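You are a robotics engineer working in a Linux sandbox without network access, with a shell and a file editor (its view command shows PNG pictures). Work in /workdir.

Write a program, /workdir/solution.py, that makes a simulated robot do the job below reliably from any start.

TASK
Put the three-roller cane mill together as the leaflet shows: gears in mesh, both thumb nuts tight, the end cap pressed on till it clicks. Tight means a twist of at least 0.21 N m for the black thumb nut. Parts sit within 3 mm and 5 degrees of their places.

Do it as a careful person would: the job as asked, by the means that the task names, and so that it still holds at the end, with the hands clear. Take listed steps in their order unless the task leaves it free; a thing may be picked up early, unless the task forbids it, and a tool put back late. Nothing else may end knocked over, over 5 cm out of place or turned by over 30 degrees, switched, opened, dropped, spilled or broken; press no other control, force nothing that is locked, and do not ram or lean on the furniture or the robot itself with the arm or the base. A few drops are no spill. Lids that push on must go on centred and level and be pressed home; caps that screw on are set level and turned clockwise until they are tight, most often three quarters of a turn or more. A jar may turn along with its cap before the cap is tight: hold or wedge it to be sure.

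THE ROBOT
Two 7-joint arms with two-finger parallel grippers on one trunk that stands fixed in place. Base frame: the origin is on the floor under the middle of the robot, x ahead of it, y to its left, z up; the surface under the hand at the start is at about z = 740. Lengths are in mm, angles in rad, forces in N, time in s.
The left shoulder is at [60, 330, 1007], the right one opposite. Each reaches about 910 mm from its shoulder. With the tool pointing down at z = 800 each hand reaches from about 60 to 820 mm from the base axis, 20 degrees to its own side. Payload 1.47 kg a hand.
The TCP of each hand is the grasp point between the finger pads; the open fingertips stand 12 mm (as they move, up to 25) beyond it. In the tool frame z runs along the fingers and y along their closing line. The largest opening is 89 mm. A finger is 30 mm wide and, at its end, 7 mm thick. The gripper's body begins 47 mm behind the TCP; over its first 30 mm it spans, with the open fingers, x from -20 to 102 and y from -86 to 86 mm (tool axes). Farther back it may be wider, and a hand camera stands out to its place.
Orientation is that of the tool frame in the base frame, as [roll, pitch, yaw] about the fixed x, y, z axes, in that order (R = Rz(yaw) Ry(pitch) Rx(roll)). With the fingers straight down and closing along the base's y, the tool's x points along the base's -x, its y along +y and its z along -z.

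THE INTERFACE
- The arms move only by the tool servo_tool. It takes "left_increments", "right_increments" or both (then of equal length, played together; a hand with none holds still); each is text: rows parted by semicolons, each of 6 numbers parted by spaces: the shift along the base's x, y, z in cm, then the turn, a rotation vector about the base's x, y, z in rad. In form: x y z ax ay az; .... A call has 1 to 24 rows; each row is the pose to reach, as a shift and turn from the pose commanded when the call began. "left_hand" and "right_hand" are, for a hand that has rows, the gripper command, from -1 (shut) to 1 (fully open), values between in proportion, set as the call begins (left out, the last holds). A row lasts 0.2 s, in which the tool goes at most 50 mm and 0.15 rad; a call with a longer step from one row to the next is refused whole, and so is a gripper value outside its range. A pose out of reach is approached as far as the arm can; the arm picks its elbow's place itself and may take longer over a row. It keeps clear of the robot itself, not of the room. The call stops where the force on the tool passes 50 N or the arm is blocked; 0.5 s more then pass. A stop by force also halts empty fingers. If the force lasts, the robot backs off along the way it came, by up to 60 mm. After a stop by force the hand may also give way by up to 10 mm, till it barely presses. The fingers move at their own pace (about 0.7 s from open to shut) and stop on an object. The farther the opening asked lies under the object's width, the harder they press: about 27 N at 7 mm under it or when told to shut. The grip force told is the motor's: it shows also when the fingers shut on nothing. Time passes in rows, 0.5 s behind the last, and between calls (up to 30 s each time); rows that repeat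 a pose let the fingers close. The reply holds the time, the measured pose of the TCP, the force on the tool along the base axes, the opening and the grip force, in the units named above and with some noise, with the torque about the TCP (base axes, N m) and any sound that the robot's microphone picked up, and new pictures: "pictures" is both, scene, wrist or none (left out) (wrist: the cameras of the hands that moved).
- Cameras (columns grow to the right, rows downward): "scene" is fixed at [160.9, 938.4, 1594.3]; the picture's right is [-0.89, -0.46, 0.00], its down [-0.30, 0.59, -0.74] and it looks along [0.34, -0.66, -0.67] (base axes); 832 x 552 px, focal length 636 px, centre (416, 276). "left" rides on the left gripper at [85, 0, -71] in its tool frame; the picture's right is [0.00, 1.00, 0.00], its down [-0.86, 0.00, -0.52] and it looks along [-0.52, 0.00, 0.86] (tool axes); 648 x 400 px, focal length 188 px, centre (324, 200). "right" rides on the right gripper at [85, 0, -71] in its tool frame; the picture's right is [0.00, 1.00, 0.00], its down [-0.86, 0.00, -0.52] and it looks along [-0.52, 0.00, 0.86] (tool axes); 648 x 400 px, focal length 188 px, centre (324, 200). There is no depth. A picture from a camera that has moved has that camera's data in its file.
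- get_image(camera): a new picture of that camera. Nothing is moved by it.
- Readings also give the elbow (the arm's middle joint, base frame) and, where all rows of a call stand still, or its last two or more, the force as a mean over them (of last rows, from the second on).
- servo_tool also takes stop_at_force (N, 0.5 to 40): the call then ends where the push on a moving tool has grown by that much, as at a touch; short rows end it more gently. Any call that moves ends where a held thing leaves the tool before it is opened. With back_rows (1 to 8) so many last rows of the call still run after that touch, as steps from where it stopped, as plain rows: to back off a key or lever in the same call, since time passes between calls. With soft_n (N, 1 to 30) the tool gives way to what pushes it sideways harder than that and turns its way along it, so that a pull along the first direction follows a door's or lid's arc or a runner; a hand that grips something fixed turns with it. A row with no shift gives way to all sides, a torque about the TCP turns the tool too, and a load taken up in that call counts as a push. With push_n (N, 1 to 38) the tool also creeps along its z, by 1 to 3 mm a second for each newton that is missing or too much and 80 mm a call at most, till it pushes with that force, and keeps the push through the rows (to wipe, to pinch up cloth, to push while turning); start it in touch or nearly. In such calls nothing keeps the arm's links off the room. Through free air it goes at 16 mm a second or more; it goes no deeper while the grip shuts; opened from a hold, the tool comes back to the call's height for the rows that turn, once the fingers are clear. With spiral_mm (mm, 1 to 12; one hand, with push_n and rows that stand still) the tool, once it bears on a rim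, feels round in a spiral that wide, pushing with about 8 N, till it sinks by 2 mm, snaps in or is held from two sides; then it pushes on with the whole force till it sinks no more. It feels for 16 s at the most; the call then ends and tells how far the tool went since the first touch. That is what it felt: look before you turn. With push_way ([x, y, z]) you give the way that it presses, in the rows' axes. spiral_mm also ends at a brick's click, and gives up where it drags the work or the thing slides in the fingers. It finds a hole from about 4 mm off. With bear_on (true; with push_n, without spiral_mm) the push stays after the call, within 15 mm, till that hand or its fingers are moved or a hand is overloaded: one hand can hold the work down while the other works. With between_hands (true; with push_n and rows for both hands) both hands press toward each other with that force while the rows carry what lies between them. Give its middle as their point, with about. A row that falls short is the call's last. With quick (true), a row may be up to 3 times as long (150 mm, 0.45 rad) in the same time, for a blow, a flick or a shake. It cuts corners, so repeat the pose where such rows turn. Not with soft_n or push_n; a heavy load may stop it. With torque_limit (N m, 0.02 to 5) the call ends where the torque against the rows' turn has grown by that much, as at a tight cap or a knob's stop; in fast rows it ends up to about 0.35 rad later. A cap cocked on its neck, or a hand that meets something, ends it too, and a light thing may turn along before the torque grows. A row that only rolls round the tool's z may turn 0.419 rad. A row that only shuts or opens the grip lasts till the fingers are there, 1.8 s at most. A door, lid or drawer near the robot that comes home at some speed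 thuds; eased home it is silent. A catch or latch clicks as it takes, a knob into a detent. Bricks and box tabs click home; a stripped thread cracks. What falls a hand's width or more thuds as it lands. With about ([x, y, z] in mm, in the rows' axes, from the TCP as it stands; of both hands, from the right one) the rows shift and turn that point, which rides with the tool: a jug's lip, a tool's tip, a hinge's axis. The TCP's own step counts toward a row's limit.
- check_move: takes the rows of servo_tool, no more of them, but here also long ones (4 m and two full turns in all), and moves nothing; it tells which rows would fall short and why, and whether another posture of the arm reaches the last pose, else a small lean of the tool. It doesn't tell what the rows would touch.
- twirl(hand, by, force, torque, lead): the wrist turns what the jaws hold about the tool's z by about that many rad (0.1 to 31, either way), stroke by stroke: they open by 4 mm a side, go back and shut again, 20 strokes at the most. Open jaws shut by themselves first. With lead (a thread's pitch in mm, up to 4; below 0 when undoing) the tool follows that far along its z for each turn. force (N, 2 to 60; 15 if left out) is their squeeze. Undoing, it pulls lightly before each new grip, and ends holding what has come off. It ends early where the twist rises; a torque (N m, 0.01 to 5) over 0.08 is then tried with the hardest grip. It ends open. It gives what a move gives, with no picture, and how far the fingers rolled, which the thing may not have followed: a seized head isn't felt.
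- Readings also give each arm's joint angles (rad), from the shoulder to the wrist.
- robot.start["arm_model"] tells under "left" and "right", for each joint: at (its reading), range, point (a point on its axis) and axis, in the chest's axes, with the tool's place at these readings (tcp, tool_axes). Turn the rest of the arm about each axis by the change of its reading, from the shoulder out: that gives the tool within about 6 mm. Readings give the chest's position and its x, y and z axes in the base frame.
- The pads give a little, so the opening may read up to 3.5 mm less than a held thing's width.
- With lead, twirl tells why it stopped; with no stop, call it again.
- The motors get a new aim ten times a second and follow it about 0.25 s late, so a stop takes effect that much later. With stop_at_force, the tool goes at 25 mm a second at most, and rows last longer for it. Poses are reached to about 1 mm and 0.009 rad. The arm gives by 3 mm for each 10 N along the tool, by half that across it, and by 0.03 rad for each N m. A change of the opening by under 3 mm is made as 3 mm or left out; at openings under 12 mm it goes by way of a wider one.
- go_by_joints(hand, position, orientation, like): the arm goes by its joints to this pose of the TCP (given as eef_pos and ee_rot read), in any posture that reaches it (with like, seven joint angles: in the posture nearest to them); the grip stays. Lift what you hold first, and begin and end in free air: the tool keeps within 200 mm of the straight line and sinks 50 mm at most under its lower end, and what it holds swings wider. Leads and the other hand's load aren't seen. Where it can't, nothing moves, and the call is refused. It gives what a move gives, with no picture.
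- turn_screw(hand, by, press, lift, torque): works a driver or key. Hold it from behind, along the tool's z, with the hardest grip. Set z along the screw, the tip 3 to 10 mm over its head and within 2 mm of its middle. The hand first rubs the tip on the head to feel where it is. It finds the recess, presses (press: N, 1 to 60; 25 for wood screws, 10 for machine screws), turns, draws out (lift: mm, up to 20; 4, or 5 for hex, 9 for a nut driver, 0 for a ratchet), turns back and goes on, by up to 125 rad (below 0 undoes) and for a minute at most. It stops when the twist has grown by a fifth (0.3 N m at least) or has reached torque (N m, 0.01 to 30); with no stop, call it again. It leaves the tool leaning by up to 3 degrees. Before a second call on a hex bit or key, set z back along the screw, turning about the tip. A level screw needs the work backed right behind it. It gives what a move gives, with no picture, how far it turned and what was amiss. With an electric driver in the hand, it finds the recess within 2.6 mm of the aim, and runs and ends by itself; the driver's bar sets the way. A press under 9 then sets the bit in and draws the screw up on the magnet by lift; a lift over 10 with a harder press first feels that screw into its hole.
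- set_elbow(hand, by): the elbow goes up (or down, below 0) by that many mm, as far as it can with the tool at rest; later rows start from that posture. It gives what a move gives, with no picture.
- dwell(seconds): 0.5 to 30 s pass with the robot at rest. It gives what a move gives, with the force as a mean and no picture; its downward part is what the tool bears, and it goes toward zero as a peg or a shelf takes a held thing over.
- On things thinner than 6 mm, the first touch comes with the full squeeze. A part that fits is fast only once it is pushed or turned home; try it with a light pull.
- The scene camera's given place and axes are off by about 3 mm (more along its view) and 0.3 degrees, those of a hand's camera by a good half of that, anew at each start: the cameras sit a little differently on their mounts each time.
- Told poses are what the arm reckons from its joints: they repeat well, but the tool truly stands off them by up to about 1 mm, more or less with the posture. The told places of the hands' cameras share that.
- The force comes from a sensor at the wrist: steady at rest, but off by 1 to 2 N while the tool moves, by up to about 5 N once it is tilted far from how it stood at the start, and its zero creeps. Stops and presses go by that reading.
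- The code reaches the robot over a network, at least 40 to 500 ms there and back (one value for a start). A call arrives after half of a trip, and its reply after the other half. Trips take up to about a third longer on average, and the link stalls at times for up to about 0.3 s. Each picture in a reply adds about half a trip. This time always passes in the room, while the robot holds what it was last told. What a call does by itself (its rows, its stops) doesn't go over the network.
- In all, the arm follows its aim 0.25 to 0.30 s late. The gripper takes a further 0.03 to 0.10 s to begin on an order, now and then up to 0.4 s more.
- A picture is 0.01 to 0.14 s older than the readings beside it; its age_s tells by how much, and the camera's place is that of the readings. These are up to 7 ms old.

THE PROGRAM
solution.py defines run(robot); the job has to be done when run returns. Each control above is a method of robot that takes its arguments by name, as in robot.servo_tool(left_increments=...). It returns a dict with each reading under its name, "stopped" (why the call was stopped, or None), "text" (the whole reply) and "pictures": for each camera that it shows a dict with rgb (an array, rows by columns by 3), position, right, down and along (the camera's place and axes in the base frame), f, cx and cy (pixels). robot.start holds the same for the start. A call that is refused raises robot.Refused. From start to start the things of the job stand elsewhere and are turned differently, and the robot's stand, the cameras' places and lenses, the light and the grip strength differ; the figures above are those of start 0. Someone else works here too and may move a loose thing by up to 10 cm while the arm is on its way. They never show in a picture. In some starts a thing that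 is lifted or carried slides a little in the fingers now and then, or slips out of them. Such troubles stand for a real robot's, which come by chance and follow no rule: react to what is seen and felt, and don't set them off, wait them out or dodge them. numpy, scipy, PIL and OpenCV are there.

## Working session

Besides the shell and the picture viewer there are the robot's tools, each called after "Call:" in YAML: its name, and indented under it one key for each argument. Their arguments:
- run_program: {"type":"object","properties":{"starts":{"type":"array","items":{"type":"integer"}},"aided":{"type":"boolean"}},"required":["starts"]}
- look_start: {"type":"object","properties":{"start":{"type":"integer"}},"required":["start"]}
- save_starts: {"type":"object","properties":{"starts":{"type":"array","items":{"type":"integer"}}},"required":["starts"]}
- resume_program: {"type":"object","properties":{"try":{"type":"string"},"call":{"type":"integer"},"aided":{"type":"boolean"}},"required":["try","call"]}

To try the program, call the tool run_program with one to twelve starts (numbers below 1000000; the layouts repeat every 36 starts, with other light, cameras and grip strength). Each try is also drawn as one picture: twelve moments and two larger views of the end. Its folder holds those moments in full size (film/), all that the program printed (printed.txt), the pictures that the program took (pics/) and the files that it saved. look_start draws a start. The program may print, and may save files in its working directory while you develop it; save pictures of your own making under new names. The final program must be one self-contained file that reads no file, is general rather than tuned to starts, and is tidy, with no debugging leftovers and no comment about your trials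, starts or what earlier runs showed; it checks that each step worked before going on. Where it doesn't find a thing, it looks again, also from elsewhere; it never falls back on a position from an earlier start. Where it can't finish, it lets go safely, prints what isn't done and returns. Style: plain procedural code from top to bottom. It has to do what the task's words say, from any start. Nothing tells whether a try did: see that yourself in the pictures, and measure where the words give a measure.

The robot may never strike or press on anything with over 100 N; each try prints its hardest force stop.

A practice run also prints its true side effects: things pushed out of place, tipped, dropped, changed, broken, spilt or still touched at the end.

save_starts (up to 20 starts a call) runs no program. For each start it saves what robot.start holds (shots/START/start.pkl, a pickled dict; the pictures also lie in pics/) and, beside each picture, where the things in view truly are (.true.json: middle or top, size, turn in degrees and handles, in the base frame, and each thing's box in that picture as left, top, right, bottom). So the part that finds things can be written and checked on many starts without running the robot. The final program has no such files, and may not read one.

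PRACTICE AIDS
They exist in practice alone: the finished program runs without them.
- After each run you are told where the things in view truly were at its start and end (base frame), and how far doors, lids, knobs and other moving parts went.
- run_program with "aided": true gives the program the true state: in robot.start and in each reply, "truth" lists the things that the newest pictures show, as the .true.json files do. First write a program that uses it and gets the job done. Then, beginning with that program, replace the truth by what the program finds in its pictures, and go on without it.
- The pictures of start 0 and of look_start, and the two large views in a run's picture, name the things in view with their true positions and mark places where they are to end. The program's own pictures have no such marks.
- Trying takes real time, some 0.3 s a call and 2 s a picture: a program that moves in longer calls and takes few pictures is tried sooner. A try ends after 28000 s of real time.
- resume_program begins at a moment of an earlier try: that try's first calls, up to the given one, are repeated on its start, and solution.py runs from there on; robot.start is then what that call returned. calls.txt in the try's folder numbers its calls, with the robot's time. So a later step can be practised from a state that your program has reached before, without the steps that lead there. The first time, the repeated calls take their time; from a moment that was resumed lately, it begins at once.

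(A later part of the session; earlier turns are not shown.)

Call:
run_program:
  starts: [0,1,2,3,4,5,6,7,8,9,10,11]
  aided: true

```text
start 0: the program ran to its end; ended at 16 s after 9 calls; force stops 0; side effects: none; picture: runs/005_start0/film.png
truly, at the start (base frame, mm): red mill bed middle [607.0, 176.0, 798.0], turned -87.0 degrees; pale short roller middle [438.0, 569.0, 799.0], turned -66.0 degrees; brass bush middle [535.0, 401.0, 751.0], turned 171.0 degrees; yellow gear middle [462.0, -23.0, 746.0], turned 160.0 degrees; dark long roller middle [519.0, 474.0, 810.0], turned 20.0 degrees; brass bush middle [591.0, 579.0, 751.0], turned -174.0 degrees; yellow gear middle [721.0, -83.0, 746.0], turned 147.0 degrees; pale short roller middle [761.0, 265.0, 799.0], turned 178.0 degrees; brass bush middle [732.0, 488.0, 751.0], turned 123.0 degrees; yellow gear middle [726.0, -235.0, 746.0], turned -122.0 degrees; aluminium pillar middle [518.0, 196.0, 777.0], turned -143.0 degrees; aluminium pillar middle [671.0, 663.0, 777.0], turned -87.0 degrees; red bridge plate middle [399.0, 360.0, 747.0], turned 106.0 degrees; mill crank middle [422.0, 105.0, 767.0], turned 85.0 degrees; black thumb nut middle [484.0, 140.0, 747.0], turned -32.0 degrees; black thumb nut middle [573.0, -127.0, 747.0], turned 101.0 degrees
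truly, at the end (base frame, mm): red mill bed middle [607.0, 176.0, 798.0], turned -87.0 degrees; pale short roller middle [438.0, 569.0, 799.0], turned -66.0 degrees; brass bush middle [535.0, 401.0, 751.0], turned 171.0 degrees; yellow gear middle [462.0, -23.0, 746.0], turned 160.0 degrees; dark long roller middle [519.0, 474.0, 810.0], turned 20.0 degrees; brass bush middle [591.0, 579.0, 751.0], turned -174.0 degrees; yellow gear middle [721.0, -83.0, 746.0], turned 147.0 degrees; pale short roller middle [761.0, 265.0, 799.0], turned 178.0 degrees; brass bush middle [732.0, 488.0, 751.0], turned 123.0 degrees; yellow gear middle [726.0, -235.0, 746.0], turned -122.0 degrees; aluminium pillar middle [518.0, 196.0, 777.0], turned -143.0 degrees; aluminium pillar middle [671.0, 663.0, 777.0], turned -87.0 degrees; red bridge plate middle [399.0, 360.0, 747.0], turned 106.0 degrees; mill crank middle [422.0, 105.0, 767.0], turned 85.0 degrees; black thumb nut middle [484.0, 140.0, 747.0], turned -32.0 degrees; black thumb nut middle [573.0, -127.0, 747.0], turned 101.0 degrees
go right [ 400. -200. 1050.] err [-0.4 -0.6  0.2] [0.001 0.    0.002] None 1.6 F [-0.2, 0.3, -0.3] op 88.8 0.0
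go left [ 400.  150. 1050.] err [-0.3  0.   0.3] [0.001 0.    0.001] None 3.3 F [0.0, 0.0, -0.1] op 88.8 0.1
go right [ 400. -200. 1050.] err [-0.4 -0.3  0.3] [0.001 0.    0.002] None 4.9 F [-0.2, 0.1, -0.4] op 88.8 0.2
go right [ 630. -200. 1060.] err [ 0.2 -0.4 -0.1] [0.001 0.    0.002] None 7.4 F [0.3, 0.4, -0.4] op 88.8 0.0
go left [ 630.  150. 1060.] err [ 0.3  0.2 -0.6] [0.001 0.002 0.001] None 9.9 F [0.2, -0.1, 0.1] op 88.8 0.1
jump left [ 600.  570. 1060.] err [-0.1  0.6 -0.1] [-0.005 -0.001 -0.   ] None 12.4 F [0.1, -0.1, 0.2] op 88.8 0.0
    q [-0.418  0.421  0.     1.219 -0.     1.502 -2.76 ] [-0.428, 0.424, 0.009, 1.213, 0.002, 1.506, -2.761]
jump left [ 370.  570. 1050.] err [-0.2  0.  -0.1] [ 0.001  0.001 -0.003] None 15.1 F [-0.1, 0.0, -0.1] op 88.8 0.0
    q [-0.659 -0.296  0.     2.106 -0.     1.331 -2.801] [-0.618, -0.295, -0.033, 2.105, -0.012, 1.332, -2.793]

start 1: the program ran to its end; ended at 14 s after 9 calls; force stops 0; side effects: none; picture: runs/005_start1/film.png
truly, at the start (base frame, mm): red mill bed middle [617.0, 52.0, 798.0], turned -7.0 degrees; pale short roller middle [762.0, 422.0, 799.0], turned -83.0 degrees; brass bush middle [429.0, 478.0, 751.0], turned 146.0 degrees; yellow gear middle [527.0, -239.0, 746.0], turned 17.0 degrees; dark long roller middle [402.0, 314.0, 810.0], turned -85.0 degrees; brass bush middle [383.0, 64.0, 751.0], turned 23.0 degrees; yellow gear middle [657.0, -174.0, 746.0], turned -3.0 degrees; pale short roller middle [551.0, 467.0, 799.0], turned -144.0 degrees; brass bush middle [503.0, 347.0, 751.0], turned 157.0 degrees; yellow gear middle [409.0, -164.0, 746.0], turned -102.0 degrees; aluminium pillar middle [401.0, 553.0, 777.0], turned 7.0 degrees; aluminium pillar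 middle [588.0, 603.0, 777.0], turned 32.0 degrees; red bridge plate middle [576.0, 210.0, 747.0], turned -173.0 degrees; mill crank middle [540.0, -114.0, 767.0], turned -92.0 degrees; black thumb nut middle [629.0, -345.0, 747.0], turned -180.0 degrees; black thumb nut middle [735.0, -271.0, 747.0], turned -6.0 degrees
truly, at the end (base frame, mm): red mill bed middle [617.0, 52.0, 798.0], turned -7.0 degrees; pale short roller middle [762.0, 422.0, 799.0], turned -83.0 degrees; brass bush middle [429.0, 478.0, 751.0], turned 146.0 degrees; yellow gear middle [527.0, -239.0, 746.0], turned 17.0 degrees; dark long roller middle [402.0, 314.0, 810.0], turned -85.0 degrees; yellow gear middle [657.0, -174.0, 746.0], turned -3.0 degrees; pale short roller middle [551.0, 467.0, 799.0], turned -144.0 degrees; brass bush middle [503.0, 347.0, 751.0], turned 157.0 degrees; aluminium pillar middle [401.0, 553.0, 777.0], turned 7.0 degrees; aluminium pillar middle [588.0, 603.0, 777.0], turned 32.0 degrees; red bridge plate middle [576.0, 210.0, 747.0], turned -173.0 degrees; mill crank middle [540.0, -114.0, 767.0], turned -92.0 degrees; black thumb nut middle [629.0, -345.0, 747.0], turned -180.0 degrees; black thumb nut middle [735.0, -271.0, 747.0], turned -6.0 degrees; green end cap middle [472.0, -306.0, 748.0], turned -153.0 degrees; wooden rest block middle [485.0, -170.0, 745.0], turned -90.0 degrees
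go right [ 400. -200. 1050.] err [ 0.3 -0.3 -0.2] [ 0.001  0.002 -0.001] None 1.6 F [-0.1, 0.2, 0.2] op 88.7 0.0
go left [ 400.  150. 1050.] err [0.3 0.  0. ] [-0.001  0.001 -0.001] None 3.0 F [-0.3, -0.2, 0.0] op 88.7 0.0
go right [ 400. -200. 1050.] err [ 0.1 -0.1  0. ] [ 0.001 -0.    -0.001] None 4.3 F [-0.2, 0.2, 0.0] op 88.7 0.1
go right [ 630. -200. 1060.] err [ 0.   0.2 -0.5] [-0.001  0.003 -0.001] None 6.6 F [0.3, 0.3, -0.2] op 88.7 0.0
go left [ 630.  150. 1060.] err [ 0.2  0.3 -0.7] [-0.001  0.001 -0.001] None 8.9 F [-0.1, 0.1, 0.2] op 88.7 0.0
jump left [ 600.  570. 1060.] err [-0.5  0.  -0.1] [-0.005  0.002  0.001] None 11.1 F [0.1, -0.4, -0.1] op 88.7 0.0
    q [-0.418  0.422  0.     1.218  0.     1.502 -2.76 ] [-0.426, 0.426, 0.01, 1.211, 0.0, 1.51, -2.759]
jump left [ 370.  570. 1050.] err [-0.5 -0.5  0. ] [-0.001 -0.001 -0.004] None 13.6 F [0.2, 0.0, -0.2] op 88.7 0.0
    q [-0.659 -0.296  0.     2.106  0.     1.331 -2.8  ] [-0.62, -0.297, -0.033, 2.107, -0.009, 1.333, -2.796]

start 2: the program ran to its end; ended at 12 s after 9 calls; force stops 0; side effects: none; picture: runs/005_start2/film.png
truly, at the start (base frame, mm): red mill bed middle [599.0, 206.0, 798.0], turned -92.0 degrees; pale short roller middle [427.0, 458.0, 799.0], turned -106.0 degrees; brass bush middle [708.0, 654.0, 751.0], turned 127.0 degrees; yellow gear middle [723.0, 231.0, 746.0], turned -161.0 degrees; dark long roller middle [571.0, 470.0, 763.0], turned -89.0 degrees; brass bush middle [530.0, 437.0, 751.0], turned 63.0 degrees; yellow gear middle [747.0, 9.0, 746.0], turned 45.0 degrees; pale short roller middle [544.0, 515.0, 799.0], turned 116.0 degrees; brass bush middle [426.0, 380.0, 751.0], turned -92.0 degrees; yellow gear middle [799.0, -216.0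, 746.0], turned -159.0 degrees; aluminium pillar middle [499.0, 244.0, 777.0], turned 57.0 degrees; aluminium pillar middle [390.0, 267.0, 777.0], turned -22.0 degrees; red bridge plate middle [403.0, 40.0, 747.0], turned -81.0 degrees; mill crank middle [496.0, 73.0, 767.0], turned 75.0 degrees; black thumb nut middle [694.0, 133.0, 747.0], turned 79.0 degrees; black thumb nut middle [715.0, -91.0, 747.0], turned -104.0 degrees
truly, at the end (base frame, mm): red mill bed middle [599.0, 206.0, 798.0], turned -92.0 degrees; pale short roller middle [427.0, 458.0, 799.0], turned -106.0 degrees; brass bush middle [708.0, 654.0, 751.0], turned 127.0 degrees; yellow gear middle [723.0, 231.0, 746.0], turned -161.0 degrees; dark long roller middle [571.0, 470.0, 763.0], turned -89.0 degrees; brass bush middle [530.0, 437.0, 751.0], turned 63.0 degrees; yellow gear middle [747.0, 9.0, 746.0], turned 45.0 degrees; pale short roller middle [544.0, 515.0, 799.0], turned 116.0 degrees; brass bush middle [426.0, 380.0, 751.0], turned -92.0 degrees; yellow gear middle [799.0, -216.0, 746.0], turned -159.0 degrees; aluminium pillar middle [499.0, 244.0, 777.0], turned 57.0 degrees; aluminium pillar middle [390.0, 267.0, 777.0], turned -22.0 degrees; red bridge plate middle [403.0, 40.0, 747.0], turned -81.0 degrees; mill crank middle [496.0, 73.0, 767.0], turned 75.0 degrees; black thumb nut middle [694.0, 133.0, 747.0], turned 79.0 degrees; black thumb nut middle [715.0, -91.0, 747.0], turned -104.0 degrees
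go right [ 400. -200. 1050.] err [0.4 0.  0.1] [ 0.     0.001 -0.002] None 1.3 F [-0.1, 0.1, -0.2] op 88.9 0.0
go left [ 400.  150. 1050.] err [ 0.2  0.1 -0.3] [0.002 0.002 0.002] None 2.6 F [-0.1, 0.2, -0.2] op 88.9 0.0
go right [ 400. -200. 1050.] err [0.3 0.4 0.2] [0.    0.001 0.001] None 3.7 F [-0.3, 0.0, -0.2] op 88.9 0.1
go right [ 630. -200. 1060.] err [ 0.5 -0.2 -0.5] [0.    0.003 0.001] None 5.8 F [0.0, 0.3, -0.4] op 88.9 0.0
go left [ 630.  150. 1060.] err [-0.2  0.1 -0.8] [-0.001  0.004  0.001] None 7.9 F [0.1, 0.2, 0.3] op 88.9 0.1
jump left [ 600.  570. 1060.] err [-0.4  0.1  0.3] [-0.002  0.004  0.002] None 10.1 F [0.4, 0.2, -0.1] op 88.9 0.0
    q [-0.418  0.422  0.     1.217  0.     1.503 -2.76 ] [-0.422, 0.424, 0.005, 1.213, -0.002, 1.508, -2.758]
jump left [ 370.  570. 1050.] err [-0.1 -0.3  0.3] [ 0.001 -0.001  0.002] None 12.2 F [0.4, 0.0, -0.1] op 88.9 0.1
    q [-0.658 -0.296  0.     2.105 -0.     1.332 -2.8  ] [-0.621, -0.297, -0.033, 2.105, -0.009, 1.333, -2.791]

start 3: the program ran to its end; ended at 13 s after 9 calls; force stops 0; side effects: none; picture: runs/005_start3/film.png
truly, at the start (base frame, mm): red mill bed middle [532.0, 103.0, 798.0], turned -89.0 degrees; pale short roller middle [521.0, 308.0, 799.0], turned 11.0 degrees; brass bush middle [378.0, 458.0, 751.0], turned 116.0 degrees; yellow gear middle [662.0, 69.0, 746.0], turned -54.0 degrees; dark long roller middle [478.0, 380.0, 810.0], turned -175.0 degrees; brass bush middle [524.0, 486.0, 751.0], turned -116.0 degrees; yellow gear middle [555.0, -115.0, 746.0], turned 41.0 degrees; pale short roller middle [748.0, 526.0, 799.0], turned -80.0 degrees; brass bush middle [684.0, 331.0, 751.0], turned 84.0 degrees; yellow gear middle [685.0, -333.0,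 746.0], turned -110.0 degrees; aluminium pillar middle [682.0, 275.0, 777.0], turned 108.0 degrees; aluminium pillar middle [651.0, 216.0, 777.0], turned 158.0 degrees; red bridge plate middle [413.0, 115.0, 747.0], turned -88.0 degrees; mill crank middle [417.0, -73.0, 767.0], turned 175.0 degrees; black thumb nut middle [326.0, 109.0, 747.0], turned -175.0 degrees; black thumb nut middle [537.0, -192.0, 747.0], turned 49.0 degrees
truly, at the end (base frame, mm): red mill bed middle [532.0, 103.0, 798.0], turned -89.0 degrees; pale short roller middle [521.0, 308.0, 799.0], turned 11.0 degrees; brass bush middle [378.0, 458.0, 751.0], turned 116.0 degrees; yellow gear middle [662.0, 69.0, 746.0], turned -54.0 degrees; dark long roller middle [478.0, 380.0, 810.0], turned -175.0 degrees; brass bush middle [524.0, 486.0, 751.0], turned -116.0 degrees; yellow gear middle [555.0, -115.0, 746.0], turned 41.0 degrees; pale short roller middle [748.0, 526.0, 799.0], turned -80.0 degrees; brass bush middle [684.0, 331.0, 751.0], turned 84.0 degrees; yellow gear middle [685.0, -333.0, 746.0], turned -110.0 degrees; aluminium pillar middle [682.0, 275.0, 777.0], turned 108.0 degrees; aluminium pillar middle [651.0, 216.0, 777.0], turned 158.0 degrees; red bridge plate middle [413.0, 115.0, 747.0], turned -88.0 degrees; mill crank middle [417.0, -73.0, 767.0], turned 175.0 degrees; black thumb nut middle [326.0, 109.0, 747.0], turned -175.0 degrees; black thumb nut middle [537.0, -192.0, 747.0], turned 49.0 degrees
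go right [ 400. -200. 1050.] err [ 0.2  0.1 -0.1] [ 0.001 -0.002 -0.003] None 1.1 F [0.3, 0.0, 0.0] op 88.7 0.0
go left [ 400.  150. 1050.] err [-0.4 -0.3 -0.4] [ 0.001  0.002 -0.002] None 2.3 F [-0.1, 0.0, 0.5] op 88.7 0.1
go right [ 400. -200. 1050.] err [ 0.5  0.4 -0.1] [ 0.001 -0.    -0.003] None 3.4 F [0.2, -0.1, 0.1] op 88.7 0.0
go right [ 630. -200. 1060.] err [ 0.4  0.2 -0.5] [-0.002 -0.     0.002] None 5.5 F [0.1, 0.0, 0.1] op 88.7 0.1
go left [ 630.  150. 1060.] err [ 0.6  0.3 -0.5] [-0.002  0.002 -0.002] None 7.6 F [0.1, -0.4, 0.3] op 88.7 0.0
jump left [ 600.  570. 1060.] err [ 0.4 -1.2  0.2] [-0.001 -0.004 -0.004] None 10.4 F [0.2, -0.1, 0.3] op 88.7 0.1
    q [-0.418  0.422  0.     1.217  0.     1.503 -2.76 ] [-0.424, 0.419, 0.01, 1.222, -0.002, 1.497, -2.761]
jump left [ 370.  570. 1050.] err [0.1 0.3 0.3] [0.002 0.003 0.002] None 13.2 F [0.1, 0.1, 0.2] op 88.7 0.0
    q [-0.659 -0.296  0.     2.105 -0.     1.332 -2.8  ] [-0.62, -0.293, -0.033, 2.101, -0.014, 1.335, -2.786]

start 4: the program ran to its end; ended at 12 s after 9 calls; force stops 0; side effects: none; picture: runs/005_start4/film.png
truly, at the start (base frame, mm): red mill bed middle [593.0, 194.0, 798.0], turned -89.0 degrees; pale short roller middle [819.0, 504.0, 799.0], turned 136.0 degrees; brass bush middle [485.0, 232.0, 751.0], turned -23.0 degrees; yellow gear middle [729.0, 203.0, 746.0], turned 11.0 degrees; dark long roller middle [486.0, 387.0, 810.0], turned -137.0 degrees; brass bush middle [485.0, 621.0, 751.0], turned 99.0 degrees; yellow gear middle [710.0, 65.0, 746.0], turned -53.0 degrees; pale short roller middle [520.0, 485.0, 763.0], turned 93.0 degrees; brass bush middle [462.0, 160.0, 751.0], turned 3.0 degrees; yellow gear middle [809.0, -157.0, 746.0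], turned 98.0 degrees; aluminium pillar middle [850.0, 414.0, 777.0], turned -112.0 degrees; aluminium pillar middle [622.0, 618.0, 777.0], turned 64.0 degrees; red bridge plate middle [369.0, 315.0, 747.0], turned -89.0 degrees; mill crank middle [416.0, 52.0, 767.0], turned 45.0 degrees; black thumb nut middle [582.0, 7.0, 747.0], turned 69.0 degrees; black thumb nut middle [725.0, -96.0, 747.0], turned -105.0 degrees
truly, at the end (base frame, mm): red mill bed middle [593.0, 194.0, 798.0], turned -89.0 degrees; pale short roller middle [819.0, 504.0, 799.0], turned 136.0 degrees; brass bush middle [485.0, 232.0, 751.0], turned -23.0 degrees; yellow gear middle [729.0, 203.0, 746.0], turned 11.0 degrees; dark long roller middle [486.0, 387.0, 810.0], turned -137.0 degrees; brass bush middle [485.0, 621.0, 751.0], turned 99.0 degrees; yellow gear middle [710.0, 65.0, 746.0], turned -53.0 degrees; pale short roller middle [520.0, 485.0, 763.0], turned 93.0 degrees; brass bush middle [462.0, 160.0, 751.0], turned 3.0 degrees; yellow gear middle [809.0, -157.0, 746.0], turned 98.0 degrees; aluminium pillar middle [850.0, 414.0, 777.0], turned -112.0 degrees; aluminium pillar middle [622.0, 618.0, 777.0], turned 64.0 degrees; red bridge plate middle [369.0, 315.0, 747.0], turned -89.0 degrees; mill crank middle [416.0, 52.0, 767.0], turned 45.0 degrees; black thumb nut middle [582.0, 7.0, 747.0], turned 69.0 degrees; black thumb nut middle [725.0, -96.0, 747.0], turned -105.0 degrees
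go right [ 400. -200. 1050.] err [-0.7  0.1 -0.5] [ 0.002 -0.    -0.001] None 1.4 F [0.0, 0.0, -0.1] op 88.7 0.0
go left [ 400.  150. 1050.] err [ 0.   0.5 -0.5] [0.003 0.002 0.   ] None 2.8 F [0.0, 0.4, 0.3] op 88.7 0.1
go right [ 400. -200. 1050.] err [-0.5  0.6 -0.3] [-0.     0.    -0.001] None 3.8 F [0.0, -0.1, 0.1] op 88.7 0.0
go right [ 630. -200. 1060.] err [ 0.2  0.2 -0.4] [-0.     0.    -0.001] None 5.8 F [-0.1, 0.0, 0.5] op 88.7 0.1
go left [ 630.  150. 1060.] err [-0.4 -0.1 -0.2] [0.003 0.    0.   ] None 8.0 F [-0.1, 0.4, 0.2] op 88.7 0.1
jump left [ 600.  570. 1060.] err [-0.3  0.2  0.1] [-0.004 -0.001 -0.002] None 10.1 F [0.2, 0.2, 0.5] op 88.7 0.1
    q [-0.418  0.421  0.     1.218 -0.     1.502 -2.76 ] [-0.424, 0.422, 0.005, 1.216, 0.002, 1.503, -2.763]
jump left [ 370.  570. 1050.] err [-0.1 -0.2  0.1] [ 0.  0. -0.] None 12.1 F [0.1, 0.0, 0.1] op 88.7 0.1
    q [-0.659 -0.296  0.     2.106 -0.     1.332 -2.8  ] [-0.623, -0.295, -0.031, 2.105, -0.009, 1.333, -2.793]

start 5: the program ran to its end; ended at 13 s after 9 calls; force stops 0; side effects: none; picture: runs/005_start5/film.png
truly, at the start (base frame, mm): red mill bed middle [577.0, 124.0, 798.0], turned -80.0 degrees; pale short roller middle [569.0, 475.0, 799.0], turned 171.0 degrees; brass bush middle [731.0, 94.0, 751.0], turned 91.0 degrees; yellow gear middle [705.0, -88.0, 746.0], turned 2.0 degrees; dark long roller middle [857.0, 433.0, 810.0], turned -178.0 degrees; brass bush middle [469.0, 299.0, 751.0], turned 96.0 degrees; yellow gear middle [809.0, -203.0, 746.0], turned 72.0 degrees; pale short roller middle [420.0, 498.0, 799.0], turned 43.0 degrees; brass bush middle [783.0, 601.0, 751.0], turned 38.0 degrees; yellow gear middle [654.0, -266.0, 746.0], turned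 79.0 degrees; aluminium pillar middle [746.0, 363.0, 777.0], turned -61.0 degrees; aluminium pillar middle [720.0, 245.0, 777.0], turned 32.0 degrees; red bridge plate middle [442.0, 131.0, 747.0], turned 86.0 degrees; mill crank middle [503.0, -159.0, 771.0], turned -56.0 degrees; black thumb nut middle [605.0, -124.0, 747.0], turned -43.0 degrees; black thumb nut middle [725.0, 162.0, 747.0], turned -104.0 degrees
truly, at the end (base frame, mm): red mill bed middle [577.0, 124.0, 798.0], turned -80.0 degrees; pale short roller middle [569.0, 475.0, 799.0], turned 171.0 degrees; brass bush middle [731.0, 94.0, 751.0], turned 91.0 degrees; yellow gear middle [705.0, -88.0, 746.0], turned 2.0 degrees; dark long roller middle [857.0, 433.0, 810.0], turned -178.0 degrees; brass bush middle [469.0, 299.0, 751.0], turned 96.0 degrees; yellow gear middle [809.0, -203.0, 746.0], turned 72.0 degrees; pale short roller middle [420.0, 498.0, 799.0], turned 43.0 degrees; brass bush middle [783.0, 601.0, 751.0], turned 38.0 degrees; yellow gear middle [654.0, -266.0, 746.0], turned 79.0 degrees; aluminium pillar middle [746.0, 363.0, 777.0], turned -61.0 degrees; aluminium pillar middle [720.0, 245.0, 777.0], turned 32.0 degrees; red bridge plate middle [442.0, 131.0, 747.0], turned 86.0 degrees; mill crank middle [503.0, -159.0, 771.0], turned -56.0 degrees; black thumb nut middle [605.0, -124.0, 747.0], turned -43.0 degrees; black thumb nut middle [725.0, 162.0, 747.0], turned -104.0 degrees
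go right [ 400. -200. 1050.] err [ 0.1  0.1 -0.1] [0.001 0.002 0.001] None 1.5 F [-0.1, 0.1, 0.1] op 88.8 0.1
go left [ 400.  150. 1050.] err [-0.4  0.6  0.2] [0.    0.    0.001] None 2.5 F [0.0, -0.4, -0.1] op 88.8 0.1
go right [ 400. -200. 1050.] err [ 0.1  0.1 -0.2] [0.001 0.    0.001] None 3.7 F [-0.1, 0.1, -0.2] op 88.8 0.1
go right [ 630. -200. 1060.] err [-0.1 -0.6  0. ] [0.001 0.002 0.001] None 5.8 F [-0.1, 0.1, -0.1] op 88.8 0.0
go left [ 630.  150. 1060.] err [ 0.1  0.3 -0.8] [0.    0.002 0.001] None 7.9 F [0.0, -0.2, -0.1] op 88.8 0.1
jump left [ 600.  570. 1060.] err [0.1 0.8 0.6] [-0.003 -0.003  0.002] None 10.3 F [0.0, -0.3, 0.0] op 88.8 0.0
    q [-0.418  0.422  0.     1.217  0.     1.503 -2.76 ] [-0.436, 0.422, 0.023, 1.215, -0.005, 1.503, -2.758]
jump left [ 370.  570. 1050.] err [-0.2 -0.2  0. ] [ 0.004 -0.002 -0.   ] None 12.3 F [-0.1, -0.2, -0.2] op 88.8 0.0
    q [-0.659 -0.295  0.     2.105  0.     1.332 -2.801] [-0.621, -0.3, -0.031, 2.112, -0.01, 1.325, -2.791]

start 6: the program ran to its end; ended at 14 s after 9 calls; force stops 0; side effects: none; picture: runs/005_start6/film.png
truly, at the start (base frame, mm): red mill bed middle [540.0, 250.0, 798.0], turned -90.0 degrees; pale short roller middle [486.0, 627.0, 799.0], turned 29.0 degrees; brass bush middle [429.0, 398.0, 751.0], turned 77.0 degrees; yellow gear middle [697.0, 91.0, 746.0], turned -12.0 degrees; dark long roller middle [717.0, 510.0, 810.0], turned -160.0 degrees; brass bush middle [636.0, 318.0, 751.0], turned 115.0 degrees; yellow gear middle [512.0, -201.0, 746.0], turned -81.0 degrees; pale short roller middle [507.0, 562.0, 763.0], turned -89.0 degrees; brass bush middle [673.0, 415.0, 751.0], turned 88.0 degrees; yellow gear middle [698.0, -181.0, 746.0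], turned -110.0 degrees; aluminium pillar middle [506.0, 440.0, 777.0], turned 84.0 degrees; aluminium pillar middle [416.0, 497.0, 777.0], turned 17.0 degrees; red bridge plate middle [396.0, 220.0, 747.0], turned -65.0 degrees; mill crank middle [418.0, -53.0, 771.0], turned -101.0 degrees; black thumb nut middle [683.0, -57.0, 747.0], turned 59.0 degrees; black thumb nut middle [486.0, -44.0, 747.0], turned -109.0 degrees
truly, at the end (base frame, mm): red mill bed middle [540.0, 250.0, 798.0], turned -90.0 degrees; pale short roller middle [486.0, 627.0, 799.0], turned 29.0 degrees; brass bush middle [429.0, 398.0, 751.0], turned 77.0 degrees; yellow gear middle [697.0, 91.0, 746.0], turned -12.0 degrees; dark long roller middle [717.0, 510.0, 810.0], turned -160.0 degrees; brass bush middle [636.0, 318.0, 751.0], turned 115.0 degrees; yellow gear middle [512.0, -201.0, 746.0], turned -81.0 degrees; pale short roller middle [507.0, 562.0, 763.0], turned -89.0 degrees; brass bush middle [673.0, 415.0, 751.0], turned 88.0 degrees; yellow gear middle [698.0, -181.0, 746.0], turned -110.0 degrees; aluminium pillar middle [506.0, 440.0, 777.0], turned 84.0 degrees; aluminium pillar middle [416.0, 497.0, 777.0], turned 17.0 degrees; red bridge plate middle [396.0, 220.0, 747.0], turned -65.0 degrees; mill crank middle [418.0, -53.0, 771.0], turned -101.0 degrees; black thumb nut middle [683.0, -57.0, 747.0], turned 59.0 degrees; black thumb nut middle [486.0, -44.0, 747.0], turned -109.0 degrees
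go right [ 400. -200. 1050.] err [ 0.2 -0.1 -0.5] [ 0.001  0.002 -0.001] None 1.5 F [-0.1, 0.4, 0.1] op 88.8 0.1
go left [ 400.  150. 1050.] err [ 0.1 -0.1  0.1] [-0. -0.  0.] None 3.1 F [0.1, 0.1, 0.0] op 88.8 0.0
go right [ 400. -200. 1050.] err [ 0.1  0.3 -0.3] [ 0.001 -0.    -0.001] None 4.4 F [0.0, 0.0, 0.1] op 88.8 0.1
go right [ 630. -200. 1060.] err [ 0.   0.2 -0.8] [-0.001  0.004  0.   ] None 6.6 F [0.1, -0.2, 0.0] op 88.8 0.1
go left [ 630.  150. 1060.] err [-0.7  0.2  0.4] [-0.    -0.002  0.   ] None 9.0 F [-0.1, 0.1, 0.2] op 88.8 0.1
jump left [ 600.  570. 1060.] err [ 0.1  0.1 -0.4] [-0.002  0.004  0.003] None 11.1 F [0.2, -0.2, 0.2] op 88.8 0.0
    q [-0.418  0.422  0.     1.217  0.     1.503 -2.76 ] [-0.421, 0.428, 0.003, 1.21, -0.002, 1.508, -2.756]
jump left [ 370.  570. 1050.] err [-0.3 -0.2 -0.1] [ 0.002 -0.001 -0.001] None 13.3 F [0.2, 0.2, 0.2] op 88.8 0.0
    q [-0.659 -0.295  0.     2.105 -0.     1.332 -2.8  ] [-0.62, -0.298, -0.033, 2.108, -0.012, 1.33, -2.793]

start 7: the program ran to its end; ended at 21 s after 9 calls; force stops 0; side effects: none; picture: runs/005_start7/film.png
truly, at the start (base frame, mm): red mill bed middle [531.0, 297.0, 798.0], turned -96.0 degrees; pale short roller middle [496.0, 523.0, 799.0], turned -11.0 degrees; brass bush middle [397.0, 631.0, 751.0], turned 0.0 degrees; yellow gear middle [695.0, 67.0, 746.0], turned 44.0 degrees; dark long roller middle [574.0, 805.0, 810.0], turned 98.0 degrees; brass bush middle [517.0, 652.0, 751.0], turned -100.0 degrees; yellow gear middle [548.0, 17.0, 746.0], turned 49.0 degrees; pale short roller middle [693.0, 302.0, 799.0], turned 72.0 degrees; brass bush middle [678.0, 505.0, 751.0], turned -68.0 degrees; yellow gear middle [675.0, 181.0, 746.0], turned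 90.0 degrees; aluminium pillar middle [321.0, 371.0, 777.0], turned 90.0 degrees; aluminium pillar middle [379.0, 575.0, 777.0], turned 168.0 degrees; red bridge plate middle [379.0, 292.0, 747.0], turned -92.0 degrees; mill crank middle [413.0, 60.0, 767.0], turned -14.0 degrees; black thumb nut middle [649.0, 419.0, 747.0], turned -157.0 degrees; black thumb nut middle [587.0, -107.0, 747.0], turned -103.0 degrees
truly, at the end (base frame, mm): red mill bed middle [531.0, 297.0, 798.0], turned -96.0 degrees; pale short roller middle [496.0, 523.0, 799.0], turned -11.0 degrees; brass bush middle [397.0, 631.0, 751.0], turned 0.0 degrees; yellow gear middle [695.0, 67.0, 746.0], turned 44.0 degrees; dark long roller middle [574.0, 805.0, 810.0], turned 98.0 degrees; brass bush middle [517.0, 652.0, 751.0], turned -100.0 degrees; yellow gear middle [548.0, 17.0, 746.0], turned 49.0 degrees; pale short roller middle [693.0, 302.0, 799.0], turned 72.0 degrees; brass bush middle [678.0, 505.0, 751.0], turned -68.0 degrees; yellow gear middle [675.0, 181.0, 746.0], turned 90.0 degrees; aluminium pillar middle [321.0, 371.0, 777.0], turned 90.0 degrees; aluminium pillar middle [379.0, 575.0, 777.0], turned 168.0 degrees; red bridge plate middle [379.0, 292.0, 747.0], turned -92.0 degrees; mill crank middle [413.0, 60.0, 767.0], turned -14.0 degrees; black thumb nut middle [649.0, 419.0, 747.0], turned -157.0 degrees; black thumb nut middle [587.0, -107.0, 747.0], turned -103.0 degrees
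go right [ 400. -200. 1050.] err [-0.4 -0.4 -0.6] [ 0. -0. -0.] None 1.9 F [-0.1, 0.0, -0.1] op 88.8 0.1
go left [ 400.  150. 1050.] err [-0.2 -0.3 -0.3] [-0.001 -0.     0.001] None 4.2 F [0.1, 0.3, 0.1] op 88.8 0.0
go right [ 400. -200. 1050.] err [-0.2  0.2 -0.3] [ 0. -0. -0.] None 5.5 F [0.0, -0.3, -0.2] op 88.8 0.0
go right [ 630. -200. 1060.] err [-0.2 -0.6  0.7] [ 0. -0. -0.] None 8.0 F [-0.1, -0.1, 0.1] op 88.8 0.1
go left [ 630.  150. 1060.] err [-0.1 -0.2  0.2] [-0.001 -0.     0.001] None 10.2 F [0.1, 0.3, 0.0] op 88.8 0.0
jump left [ 600.  570. 1060.] err [ 0.1 -0.3  0.4] [-0.     0.003  0.002] None 17.8 F [-0.1, 0.1, 0.1] op 88.8 0.0
    q [-0.418  0.422  0.     1.218 -0.     1.502 -2.76 ] [-0.443, 0.426, 0.037, 1.21, -0.016, 1.51, -2.751]
jump left [ 370.  570. 1050.] err [-0.8 -0.2  0. ] [-0.003 -0.    -0.005] None 20.1 F [0.2, -0.1, -0.1] op 88.8 0.2
    q [-0.659 -0.296  0.     2.106 -0.     1.332 -2.8  ] [-0.621, -0.297, -0.035, 2.107, -0.007, 1.333, -2.8]

start 8: the program ran to its end; ended at 16 s after 9 calls; force stops 0; side effects: none; picture: runs/005_start8/film.png
truly, at the start (base frame, mm): red mill bed middle [537.0, 124.0, 798.0], turned -86.0 degrees; pale short roller middle [439.0, 458.0, 799.0], turned 59.0 degrees; brass bush middle [359.0, 450.0, 751.0], turned -73.0 degrees; yellow gear middle [532.0, -118.0, 746.0], turned 111.0 degrees; dark long roller middle [689.0, 366.0, 810.0], turned -77.0 degrees; brass bush middle [513.0, 634.0, 751.0], turned -8.0 degrees; yellow gear middle [511.0, -221.0, 746.0], turned -70.0 degrees; pale short roller middle [445.0, 547.0, 799.0], turned 50.0 degrees; brass bush middle [520.0, 390.0, 751.0], turned -112.0 degrees; yellow gear middle [616.0, -238.0, 746.0], turned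 -62.0 degrees; aluminium pillar middle [411.0, 387.0, 777.0], turned 146.0 degrees; aluminium pillar middle [719.0, 457.0, 777.0], turned -71.0 degrees; red bridge plate middle [409.0, 122.0, 747.0], turned -87.0 degrees; mill crank middle [329.0, -13.0, 767.0], turned -71.0 degrees; black thumb nut middle [694.0, 87.0, 747.0], turned -150.0 degrees; black thumb nut middle [719.0, -50.0, 747.0], turned 33.0 degrees
truly, at the end (base frame, mm): red mill bed middle [537.0, 124.0, 798.0], turned -86.0 degrees; pale short roller middle [439.0, 458.0, 799.0], turned 59.0 degrees; brass bush middle [359.0, 450.0, 751.0], turned -73.0 degrees; yellow gear middle [532.0, -118.0, 746.0], turned 111.0 degrees; dark long roller middle [689.0, 366.0, 810.0], turned -77.0 degrees; brass bush middle [513.0, 634.0, 751.0], turned -8.0 degrees; yellow gear middle [511.0, -221.0, 746.0], turned -70.0 degrees; pale short roller middle [445.0, 547.0, 799.0], turned 50.0 degrees; brass bush middle [520.0, 390.0, 751.0], turned -112.0 degrees; yellow gear middle [616.0, -238.0, 746.0], turned -62.0 degrees; aluminium pillar middle [411.0, 387.0, 777.0], turned 146.0 degrees; aluminium pillar middle [719.0, 457.0, 777.0], turned -71.0 degrees; red bridge plate middle [409.0, 122.0, 747.0], turned -87.0 degrees; mill crank middle [329.0, -13.0, 767.0], turned -71.0 degrees; black thumb nut middle [694.0, 87.0, 747.0], turned -150.0 degrees; black thumb nut middle [719.0, -50.0, 747.0], turned 33.0 degrees
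go right [ 400. -200. 1050.] err [ 0.2  0.1 -0.4] [-0.001  0.002  0.001] None 1.6 F [-0.2, -0.1, -0.1] op 88.7 0.0
go left [ 400.  150. 1050.] err [-0.5 -0.1 -0.5] [0.002 0.    0.001] None 3.2 F [-0.1, 0.4, 0.3] op 88.7 0.1
go right [ 400. -200. 1050.] err [ 0.1  0.3 -0.1] [-0.001 -0.     0.001] None 4.7 F [-0.2, -0.2, -0.2] op 88.7 0.0
go right [ 630. -200. 1060.] err [ 0.   0.  -0.5] [-0.001  0.002  0.001] None 7.2 F [-0.2, 0.0, -0.3] op 88.7 0.0
go left [ 630.  150. 1060.] err [ 0.1 -0.1 -0.9] [0.002 0.    0.001] None 9.7 F [0.1, 0.1, 0.0] op 88.7 0.1
jump left [ 600.  570. 1060.] err [-0.6  0.4 -0.3] [-0.004 -0.001  0.003] None 12.1 F [0.4, 0.4, 0.3] op 88.7 0.1
    q [-0.418  0.422  0.     1.216  0.     1.503 -2.76 ] [-0.424, 0.421, 0.005, 1.218, 0.002, 1.503, -2.758]
jump left [ 370.  570. 1050.] err [-0.6  0.4 -0.7] [0.002 0.003 0.004] None 14.8 F [0.1, 0.3, 0.1] op 88.7 0.0
    q [-0.659 -0.295  0.     2.105  0.     1.332 -2.8  ] [-0.614, -0.295, -0.038, 2.107, -0.014, 1.33, -2.786]

start 9: the program ran to its end; ended at 13 s after 9 calls; force stops 0; side effects: none; picture: runs/005_start9/film.png
truly, at the start (base frame, mm): red mill bed middle [583.0, 158.0, 798.0], turned -94.0 degrees; pale short roller middle [537.0, 536.0, 799.0], turned 169.0 degrees; brass bush middle [703.0, 255.0, 751.0], turned 74.0 degrees; yellow gear middle [493.0, -49.0, 746.0], turned -17.0 degrees; dark long roller middle [592.0, 440.0, 766.0], turned -71.0 degrees; brass bush middle [540.0, 425.0, 751.0], turned 6.0 degrees; yellow gear middle [398.0, -80.0, 746.0], turned -152.0 degrees; pale short roller middle [408.0, 437.0, 799.0], turned -21.0 degrees; brass bush middle [496.0, 661.0, 751.0], turned 91.0 degrees; yellow gear middle [723.0, -95.0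, 746.0], turned 81.0 degrees; aluminium pillar middle [724.0, 325.0, 777.0], turned -151.0 degrees; aluminium pillar middle [483.0, 361.0, 777.0], turned 86.0 degrees; red bridge plate middle [466.0, 197.0, 747.0], turned -87.0 degrees; mill crank middle [724.0, 122.0, 767.0], turned 63.0 degrees; black thumb nut middle [819.0, -130.0, 747.0], turned 155.0 degrees; black thumb nut middle [446.0, 22.0, 747.0], turned 5.0 degrees
truly, at the end (base frame, mm): red mill bed middle [583.0, 158.0, 798.0], turned -94.0 degrees; pale short roller middle [537.0, 536.0, 799.0], turned 169.0 degrees; brass bush middle [703.0, 255.0, 751.0], turned 74.0 degrees; yellow gear middle [493.0, -49.0, 746.0], turned -17.0 degrees; dark long roller middle [592.0, 440.0, 766.0], turned -71.0 degrees; brass bush middle [540.0, 425.0, 751.0], turned 6.0 degrees; yellow gear middle [398.0, -80.0, 746.0], turned -152.0 degrees; pale short roller middle [408.0, 437.0, 799.0], turned -21.0 degrees; brass bush middle [496.0, 661.0, 751.0], turned 91.0 degrees; yellow gear middle [723.0, -95.0, 746.0], turned 81.0 degrees; aluminium pillar middle [724.0, 325.0, 777.0], turned -151.0 degrees; aluminium pillar middle [483.0, 361.0, 777.0], turned 86.0 degrees; red bridge plate middle [466.0, 197.0, 747.0], turned -87.0 degrees; mill crank middle [724.0, 122.0, 767.0], turned 63.0 degrees; black thumb nut middle [819.0, -130.0, 747.0], turned 155.0 degrees; black thumb nut middle [446.0, 22.0, 747.0], turned 5.0 degrees
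go right [ 400. -200. 1050.] err [-0.2 -0.1 -0.4] [-0.    -0.002 -0.   ] None 1.3 F [0.5, 0.1, 0.1] op 88.8 0.0
go left [ 400.  150. 1050.] err [-0.3  0.2 -0.1] [ 0.002 -0.002  0.   ] None 2.5 F [0.0, 0.0, 0.0] op 88.8 0.1
go right [ 400. -200. 1050.] err [ 0.   0.2 -0.3] [-0.  0. -0.] None 3.6 F [0.2, -0.2, 0.0] op 88.8 0.1
go right [ 630. -200. 1060.] err [ 0.  -0.1 -0.2] [-0.    -0.     0.002] None 5.7 F [0.3, -0.4, -0.1] op 88.8 0.1
go left [ 630.  150. 1060.] err [0.3 0.2 0.1] [-0.004 -0.     0.001] None 7.9 F [0.3, -0.1, 0.0] op 88.8 0.0
jump left [ 600.  570. 1060.] err [0.  0.3 0.1] [0.001 0.001 0.001] None 10.4 F [0.1, -0.2, 0.0] op 88.8 0.1
    q [-0.418  0.422  0.     1.217 -0.     1.503 -2.76 ] [-0.419, 0.422, 0.002, 1.215, -0.002, 1.504, -2.759]
jump left [ 370.  570. 1050.] err [-0.7 -0.3  0.1] [0.001 0.001 0.004] None 12.5 F [0.1, 0.2, 0.0] op 88.8 0.1
    q [-0.659 -0.296  0.     2.105 -0.     1.332 -2.801] [-0.614, -0.298, -0.037, 2.107, -0.012, 1.332, -2.786]

start 10: the program ran to its end; ended at 16 s after 9 calls; force stops 0; side effects: none; picture: runs/005_start10/film.png
truly, at the start (base frame, mm): red mill bed middle [640.0, 256.0, 798.0], turned -107.0 degrees; pale short roller middle [566.0, 711.0, 799.0], turned 136.0 degrees; brass bush middle [661.0, 719.0, 751.0], turned 17.0 degrees; yellow gear middle [658.0, -201.0, 746.0], turned 123.0 degrees; dark long roller middle [769.0, 556.0, 763.0], turned -85.0 degrees; brass bush middle [373.0, 622.0, 751.0], turned -65.0 degrees; yellow gear middle [584.0, -60.0, 746.0], turned -162.0 degrees; pale short roller middle [535.0, 567.0, 763.0], turned -89.0 degrees; brass bush middle [529.0, 625.0, 751.0], turned 16.0 degrees; yellow gear middle [673.0, -89.0, 746.0],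 turned 31.0 degrees; aluminium pillar middle [403.0, 556.0, 777.0], turned -49.0 degrees; aluminium pillar middle [490.0, 719.0, 777.0], turned 56.0 degrees; red bridge plate middle [436.0, 345.0, 747.0], turned 55.0 degrees; mill crank middle [432.0, -57.0, 771.0], turned -89.0 degrees; black thumb nut middle [367.0, -4.0, 747.0], turned 104.0 degrees; black thumb nut middle [640.0, 61.0, 747.0], turned -110.0 degrees
truly, at the end (base frame, mm): red mill bed middle [640.0, 256.0, 798.0], turned -107.0 degrees; pale short roller middle [566.0, 711.0, 799.0], turned 136.0 degrees; brass bush middle [661.0, 719.0, 751.0], turned 17.0 degrees; yellow gear middle [658.0, -201.0, 746.0], turned 123.0 degrees; dark long roller middle [769.0, 556.0, 763.0], turned -85.0 degrees; brass bush middle [373.0, 622.0, 751.0], turned -65.0 degrees; yellow gear middle [584.0, -60.0, 746.0], turned -162.0 degrees; pale short roller middle [535.0, 567.0, 763.0], turned -89.0 degrees; brass bush middle [529.0, 625.0, 751.0], turned 16.0 degrees; yellow gear middle [673.0, -89.0, 746.0], turned 31.0 degrees; aluminium pillar middle [403.0, 556.0, 777.0], turned -49.0 degrees; aluminium pillar middle [490.0, 719.0, 777.0], turned 56.0 degrees; red bridge plate middle [436.0, 345.0, 747.0], turned 55.0 degrees; mill crank middle [432.0, -57.0, 771.0], turned -89.0 degrees; black thumb nut middle [367.0, -4.0, 747.0], turned 104.0 degrees; black thumb nut middle [640.0, 61.0, 747.0], turned -110.0 degrees
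go right [ 400. -200. 1050.] err [ 0.  -0.3 -0.4] [-0.001 -0.     0.001] None 1.7 F [0.1, 0.3, 0.2] op 88.8 0.2
go left [ 400.  150. 1050.] err [0.  0.6 0.1] [0.002 0.    0.001] None 3.3 F [0.0, -0.1, -0.1] op 88.8 0.0
go right [ 400. -200. 1050.] err [ 0.1  0.2 -0.3] [-0.001 -0.     0.001] None 4.5 F [0.0, 0.3, 0.2] op 88.8 0.0
go right [ 630. -200. 1060.] err [ 0.1 -0.2 -0.8] [-0.001  0.002  0.001] None 6.6 F [-0.1, 0.5, 0.6] op 88.8 0.1
go left [ 630.  150. 1060.] err [-0.3  0.1 -0.2] [-0.002 -0.     0.002] None 8.8 F [0.4, 0.2, 0.1] op 88.8 0.0
jump left [ 600.  570. 1060.] err [-0.1  0.8  0. ] [ 0.002 -0.002 -0.001] None 13.3 F [0.0, 0.0, 0.1] op 88.8 0.0
    q [-0.418  0.422  0.     1.216 -0.     1.503 -2.76 ] [-0.419, 0.419, 0.0, 1.222, 0.0, 1.497, -2.761]
jump left [ 370.  570. 1050.] err [-0.2  0.1  0.1] [ 0.001  0.001 -0.001] None 15.4 F [0.2, 0.1, 0.0] op 88.8 0.1
    q [-0.658 -0.295  0.     2.105 -0.     1.332 -2.8  ] [-0.616, -0.295, -0.037, 2.105, -0.012, 1.333, -2.793]

start 11: the program ran to its end; ended at 12 s after 9 calls; force stops 0; side effects: none; picture: runs/005_start11/film.png
truly, at the start (base frame, mm): red mill bed middle [507.0, 126.0, 798.0], turned -90.0 degrees; pale short roller middle [494.0, 547.0, 799.0], turned -177.0 degrees; brass bush middle [757.0, 337.0, 751.0], turned 132.0 degrees; yellow gear middle [635.0, -43.0, 746.0], turned -157.0 degrees; dark long roller middle [469.0, 476.0, 810.0], turned 142.0 degrees; brass bush middle [748.0, 468.0, 751.0], turned 94.0 degrees; yellow gear middle [538.0, -201.0, 746.0], turned -66.0 degrees; pale short roller middle [645.0, 633.0, 763.0], turned 177.0 degrees; brass bush middle [729.0, 403.0, 751.0], turned 29.0 degrees; yellow gear middle [366.0, -70.0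, 746.0], turned 120.0 degrees; aluminium pillar middle [548.0, 357.0, 777.0], turned 129.0 degrees; aluminium pillar middle [712.0, 266.0, 777.0], turned 11.0 degrees; red bridge plate middle [415.0, 150.0, 747.0], turned -90.0 degrees; mill crank middle [344.0, 76.0, 767.0], turned -85.0 degrees; black thumb nut middle [626.0, 267.0, 747.0], turned -124.0 degrees; black thumb nut middle [818.0, -228.0, 747.0], turned 78.0 degrees
truly, at the end (base frame, mm): red mill bed middle [507.0, 126.0, 798.0], turned -90.0 degrees; pale short roller middle [494.0, 547.0, 799.0], turned -177.0 degrees; brass bush middle [757.0, 337.0, 751.0], turned 132.0 degrees; yellow gear middle [635.0, -43.0, 746.0], turned -157.0 degrees; dark long roller middle [469.0, 476.0, 810.0], turned 142.0 degrees; brass bush middle [748.0, 468.0, 751.0], turned 94.0 degrees; yellow gear middle [538.0, -201.0, 746.0], turned -66.0 degrees; pale short roller middle [645.0, 633.0, 763.0], turned 177.0 degrees; brass bush middle [729.0, 403.0, 751.0], turned 29.0 degrees; aluminium pillar middle [548.0, 357.0, 777.0], turned 129.0 degrees; aluminium pillar middle [712.0, 266.0, 777.0], turned 11.0 degrees; red bridge plate middle [415.0, 150.0, 747.0], turned -90.0 degrees; black thumb nut middle [626.0, 267.0, 747.0], turned -124.0 degrees; black thumb nut middle [818.0, -228.0, 747.0], turned 78.0 degrees; green end cap middle [563.0, -86.0, 748.0], turned -168.0 degrees; wooden rest block middle [435.0, -170.0, 745.0], turned -90.0 degrees
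go right [ 400. -200. 1050.] err [-0.2 -0.3  0.2] [0.001 0.    0.001] None 1.4 F [-0.2, 0.1, 0.2] op 88.8 0.1
go left [ 400.  150. 1050.] err [ 0.2  0.4 -0.1] [-0.002 -0.     0.006] None 2.8 F [-0.1, 0.0, 0.0] op 88.8 0.0
go right [ 400. -200. 1050.] err [-0.3  0.   0.3] [-0.002 -0.     0.001] None 3.9 F [0.1, 0.1, 0.0] op 88.8 0.0
go right [ 630. -200. 1060.] err [0.7 0.  0.7] [-0.002 -0.     0.001] None 6.1 F [-0.2, -0.2, 0.2] op 88.8 0.2
go left [ 630.  150. 1060.] err [-0.1  0.2  0.6] [-0.002 -0.     0.004] None 8.3 F [0.0, 0.4, 0.2] op 88.8 0.1
jump left [ 600.  570. 1060.] err [0.4 0.6 0.6] [-0.003  0.003 -0.002] None 10.3 F [-0.2, 0.0, -0.4] op 88.8 0.1
    q [-0.419  0.423  0.     1.216  0.     1.503 -2.76 ] [-0.422, 0.428, 0.005, 1.208, 0.0, 1.51, -2.763]
jump left [ 370.  570. 1050.] err [-0.3 -0.3 -0.3] [-0.004 -0.002 -0.003] None 12.2 F [-0.1, 0.0, 0.1] op 88.8 0.1
    q [-0.659 -0.295  0.     2.105  0.     1.332 -2.801] [-0.621, -0.297, -0.035, 2.107, -0.007, 1.332, -2.798]
```

```bash
cd /workdir; ls -l --time-style=full-iso runs/*/printed.txt; cat runs/*_start3/printed.txt | cut -c1-150
```

```text
-rw-r--r-- 1 agent agent  6722 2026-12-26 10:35:33.972651742 +0000 runs/003_start0/printed.txt
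-rw-r--r-- 1 agent agent 16701 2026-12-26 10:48:06.380011241 +0000 runs/004_start0/printed.txt
-rw-r--r-- 1 agent agent  1002 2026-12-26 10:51:28.788011241 +0000 runs/005_start0/printed.txt
-rw-r--r-- 1 agent agent  1008 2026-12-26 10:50:27.476267038 +0000 runs/005_start1/printed.txt
-rw-r--r-- 1 agent agent  1000 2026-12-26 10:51:26.196011241 +0000 runs/005_start10/printed.txt
-rw-r--r-- 1 agent agent  1002 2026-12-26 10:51:29.608586132 +0000 runs/005_start11/printed.txt
-rw-r--r-- 1 agent agent  1002 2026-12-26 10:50:28.028011241 +0000 runs/005_start2/printed.txt
-rw-r--r-- 1 agent agent  1004 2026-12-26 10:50:26.548011241 +0000 runs/005_start3/printed.txt
-rw-r--r-- 1 agent agent   996 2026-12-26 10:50:23.848807116 +0000 runs/005_start4/printed.txt
-rw-r--r-- 1 agent agent  1000 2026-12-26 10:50:50.481600580 +0000 runs/005_start5/printed.txt
-rw-r--r-- 1 agent agent  1000 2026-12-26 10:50:53.969668318 +0000 runs/005_start6/printed.txt
-rw-r--r-- 1 agent agent   987 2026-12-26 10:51:39.878464800 +0000 runs/005_start7/printed.txt
-rw-r--r-- 1 agent agent  1006 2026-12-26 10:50:57.709042905 +0000 runs/005_start8/printed.txt
-rw-r--r-- 1 agent agent   992 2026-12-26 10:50:59.248011241 +0000 runs/005_start9/printed.txt
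go right [ 400. -200. 1050.] err [ 0.2  0.1 -0.1] [ 0.001 -0.002 -0.003] None 1.1 F [0.3, 0.0, 0.0] op 88.7 0.0
go left [ 400.  150. 1050.] err [-0.4 -0.3 -0.4] [ 0.001  0.002 -0.002] None 2.3 F [-0.1, 0.0, 0.5] op 88.7 0.1
go right [ 400. -200. 1050.] err [ 0.5  0.4 -0.1] [ 0.001 -0.    -0.003] None 3.4 F [0.2, -0.1, 0.1] op 88.7 0.0
go right [ 630. -200. 1060.] err [ 0.4  0.2 -0.5] [-0.002 -0.     0.002] None 5.5 F [0.1, 0.0, 0.1] op 88.7 0.1
go left [ 630.  150. 1060.] err [ 0.6  0.3 -0.5] [-0.002  0.002 -0.002] None 7.6 F [0.1, -0.4, 0.3] op 88.7 0.0
jump left [ 600.  570. 1060.] err [ 0.4 -1.2  0.2] [-0.001 -0.004 -0.004] None 10.4 F [0.2, -0.1, 0.3] op 88.7 0.1
    q [-0.418  0.422  0.     1.217  0.     1.503 -2.76 ] [-0.424, 0.419, 0.01, 1.222, -0.002, 1.497, -2.761]
jump left [ 370.  570. 1050.] err [0.1 0.3 0.3] [0.002 0.003 0.002] None 13.2 F [0.1, 0.1, 0.2] op 88.7 0.0
    q [-0.659 -0.296  0.     2.105 -0.     1.332 -2.8  ] [-0.62, -0.293, -0.033, 2.101, -0.014, 1.335, -2.786]
```

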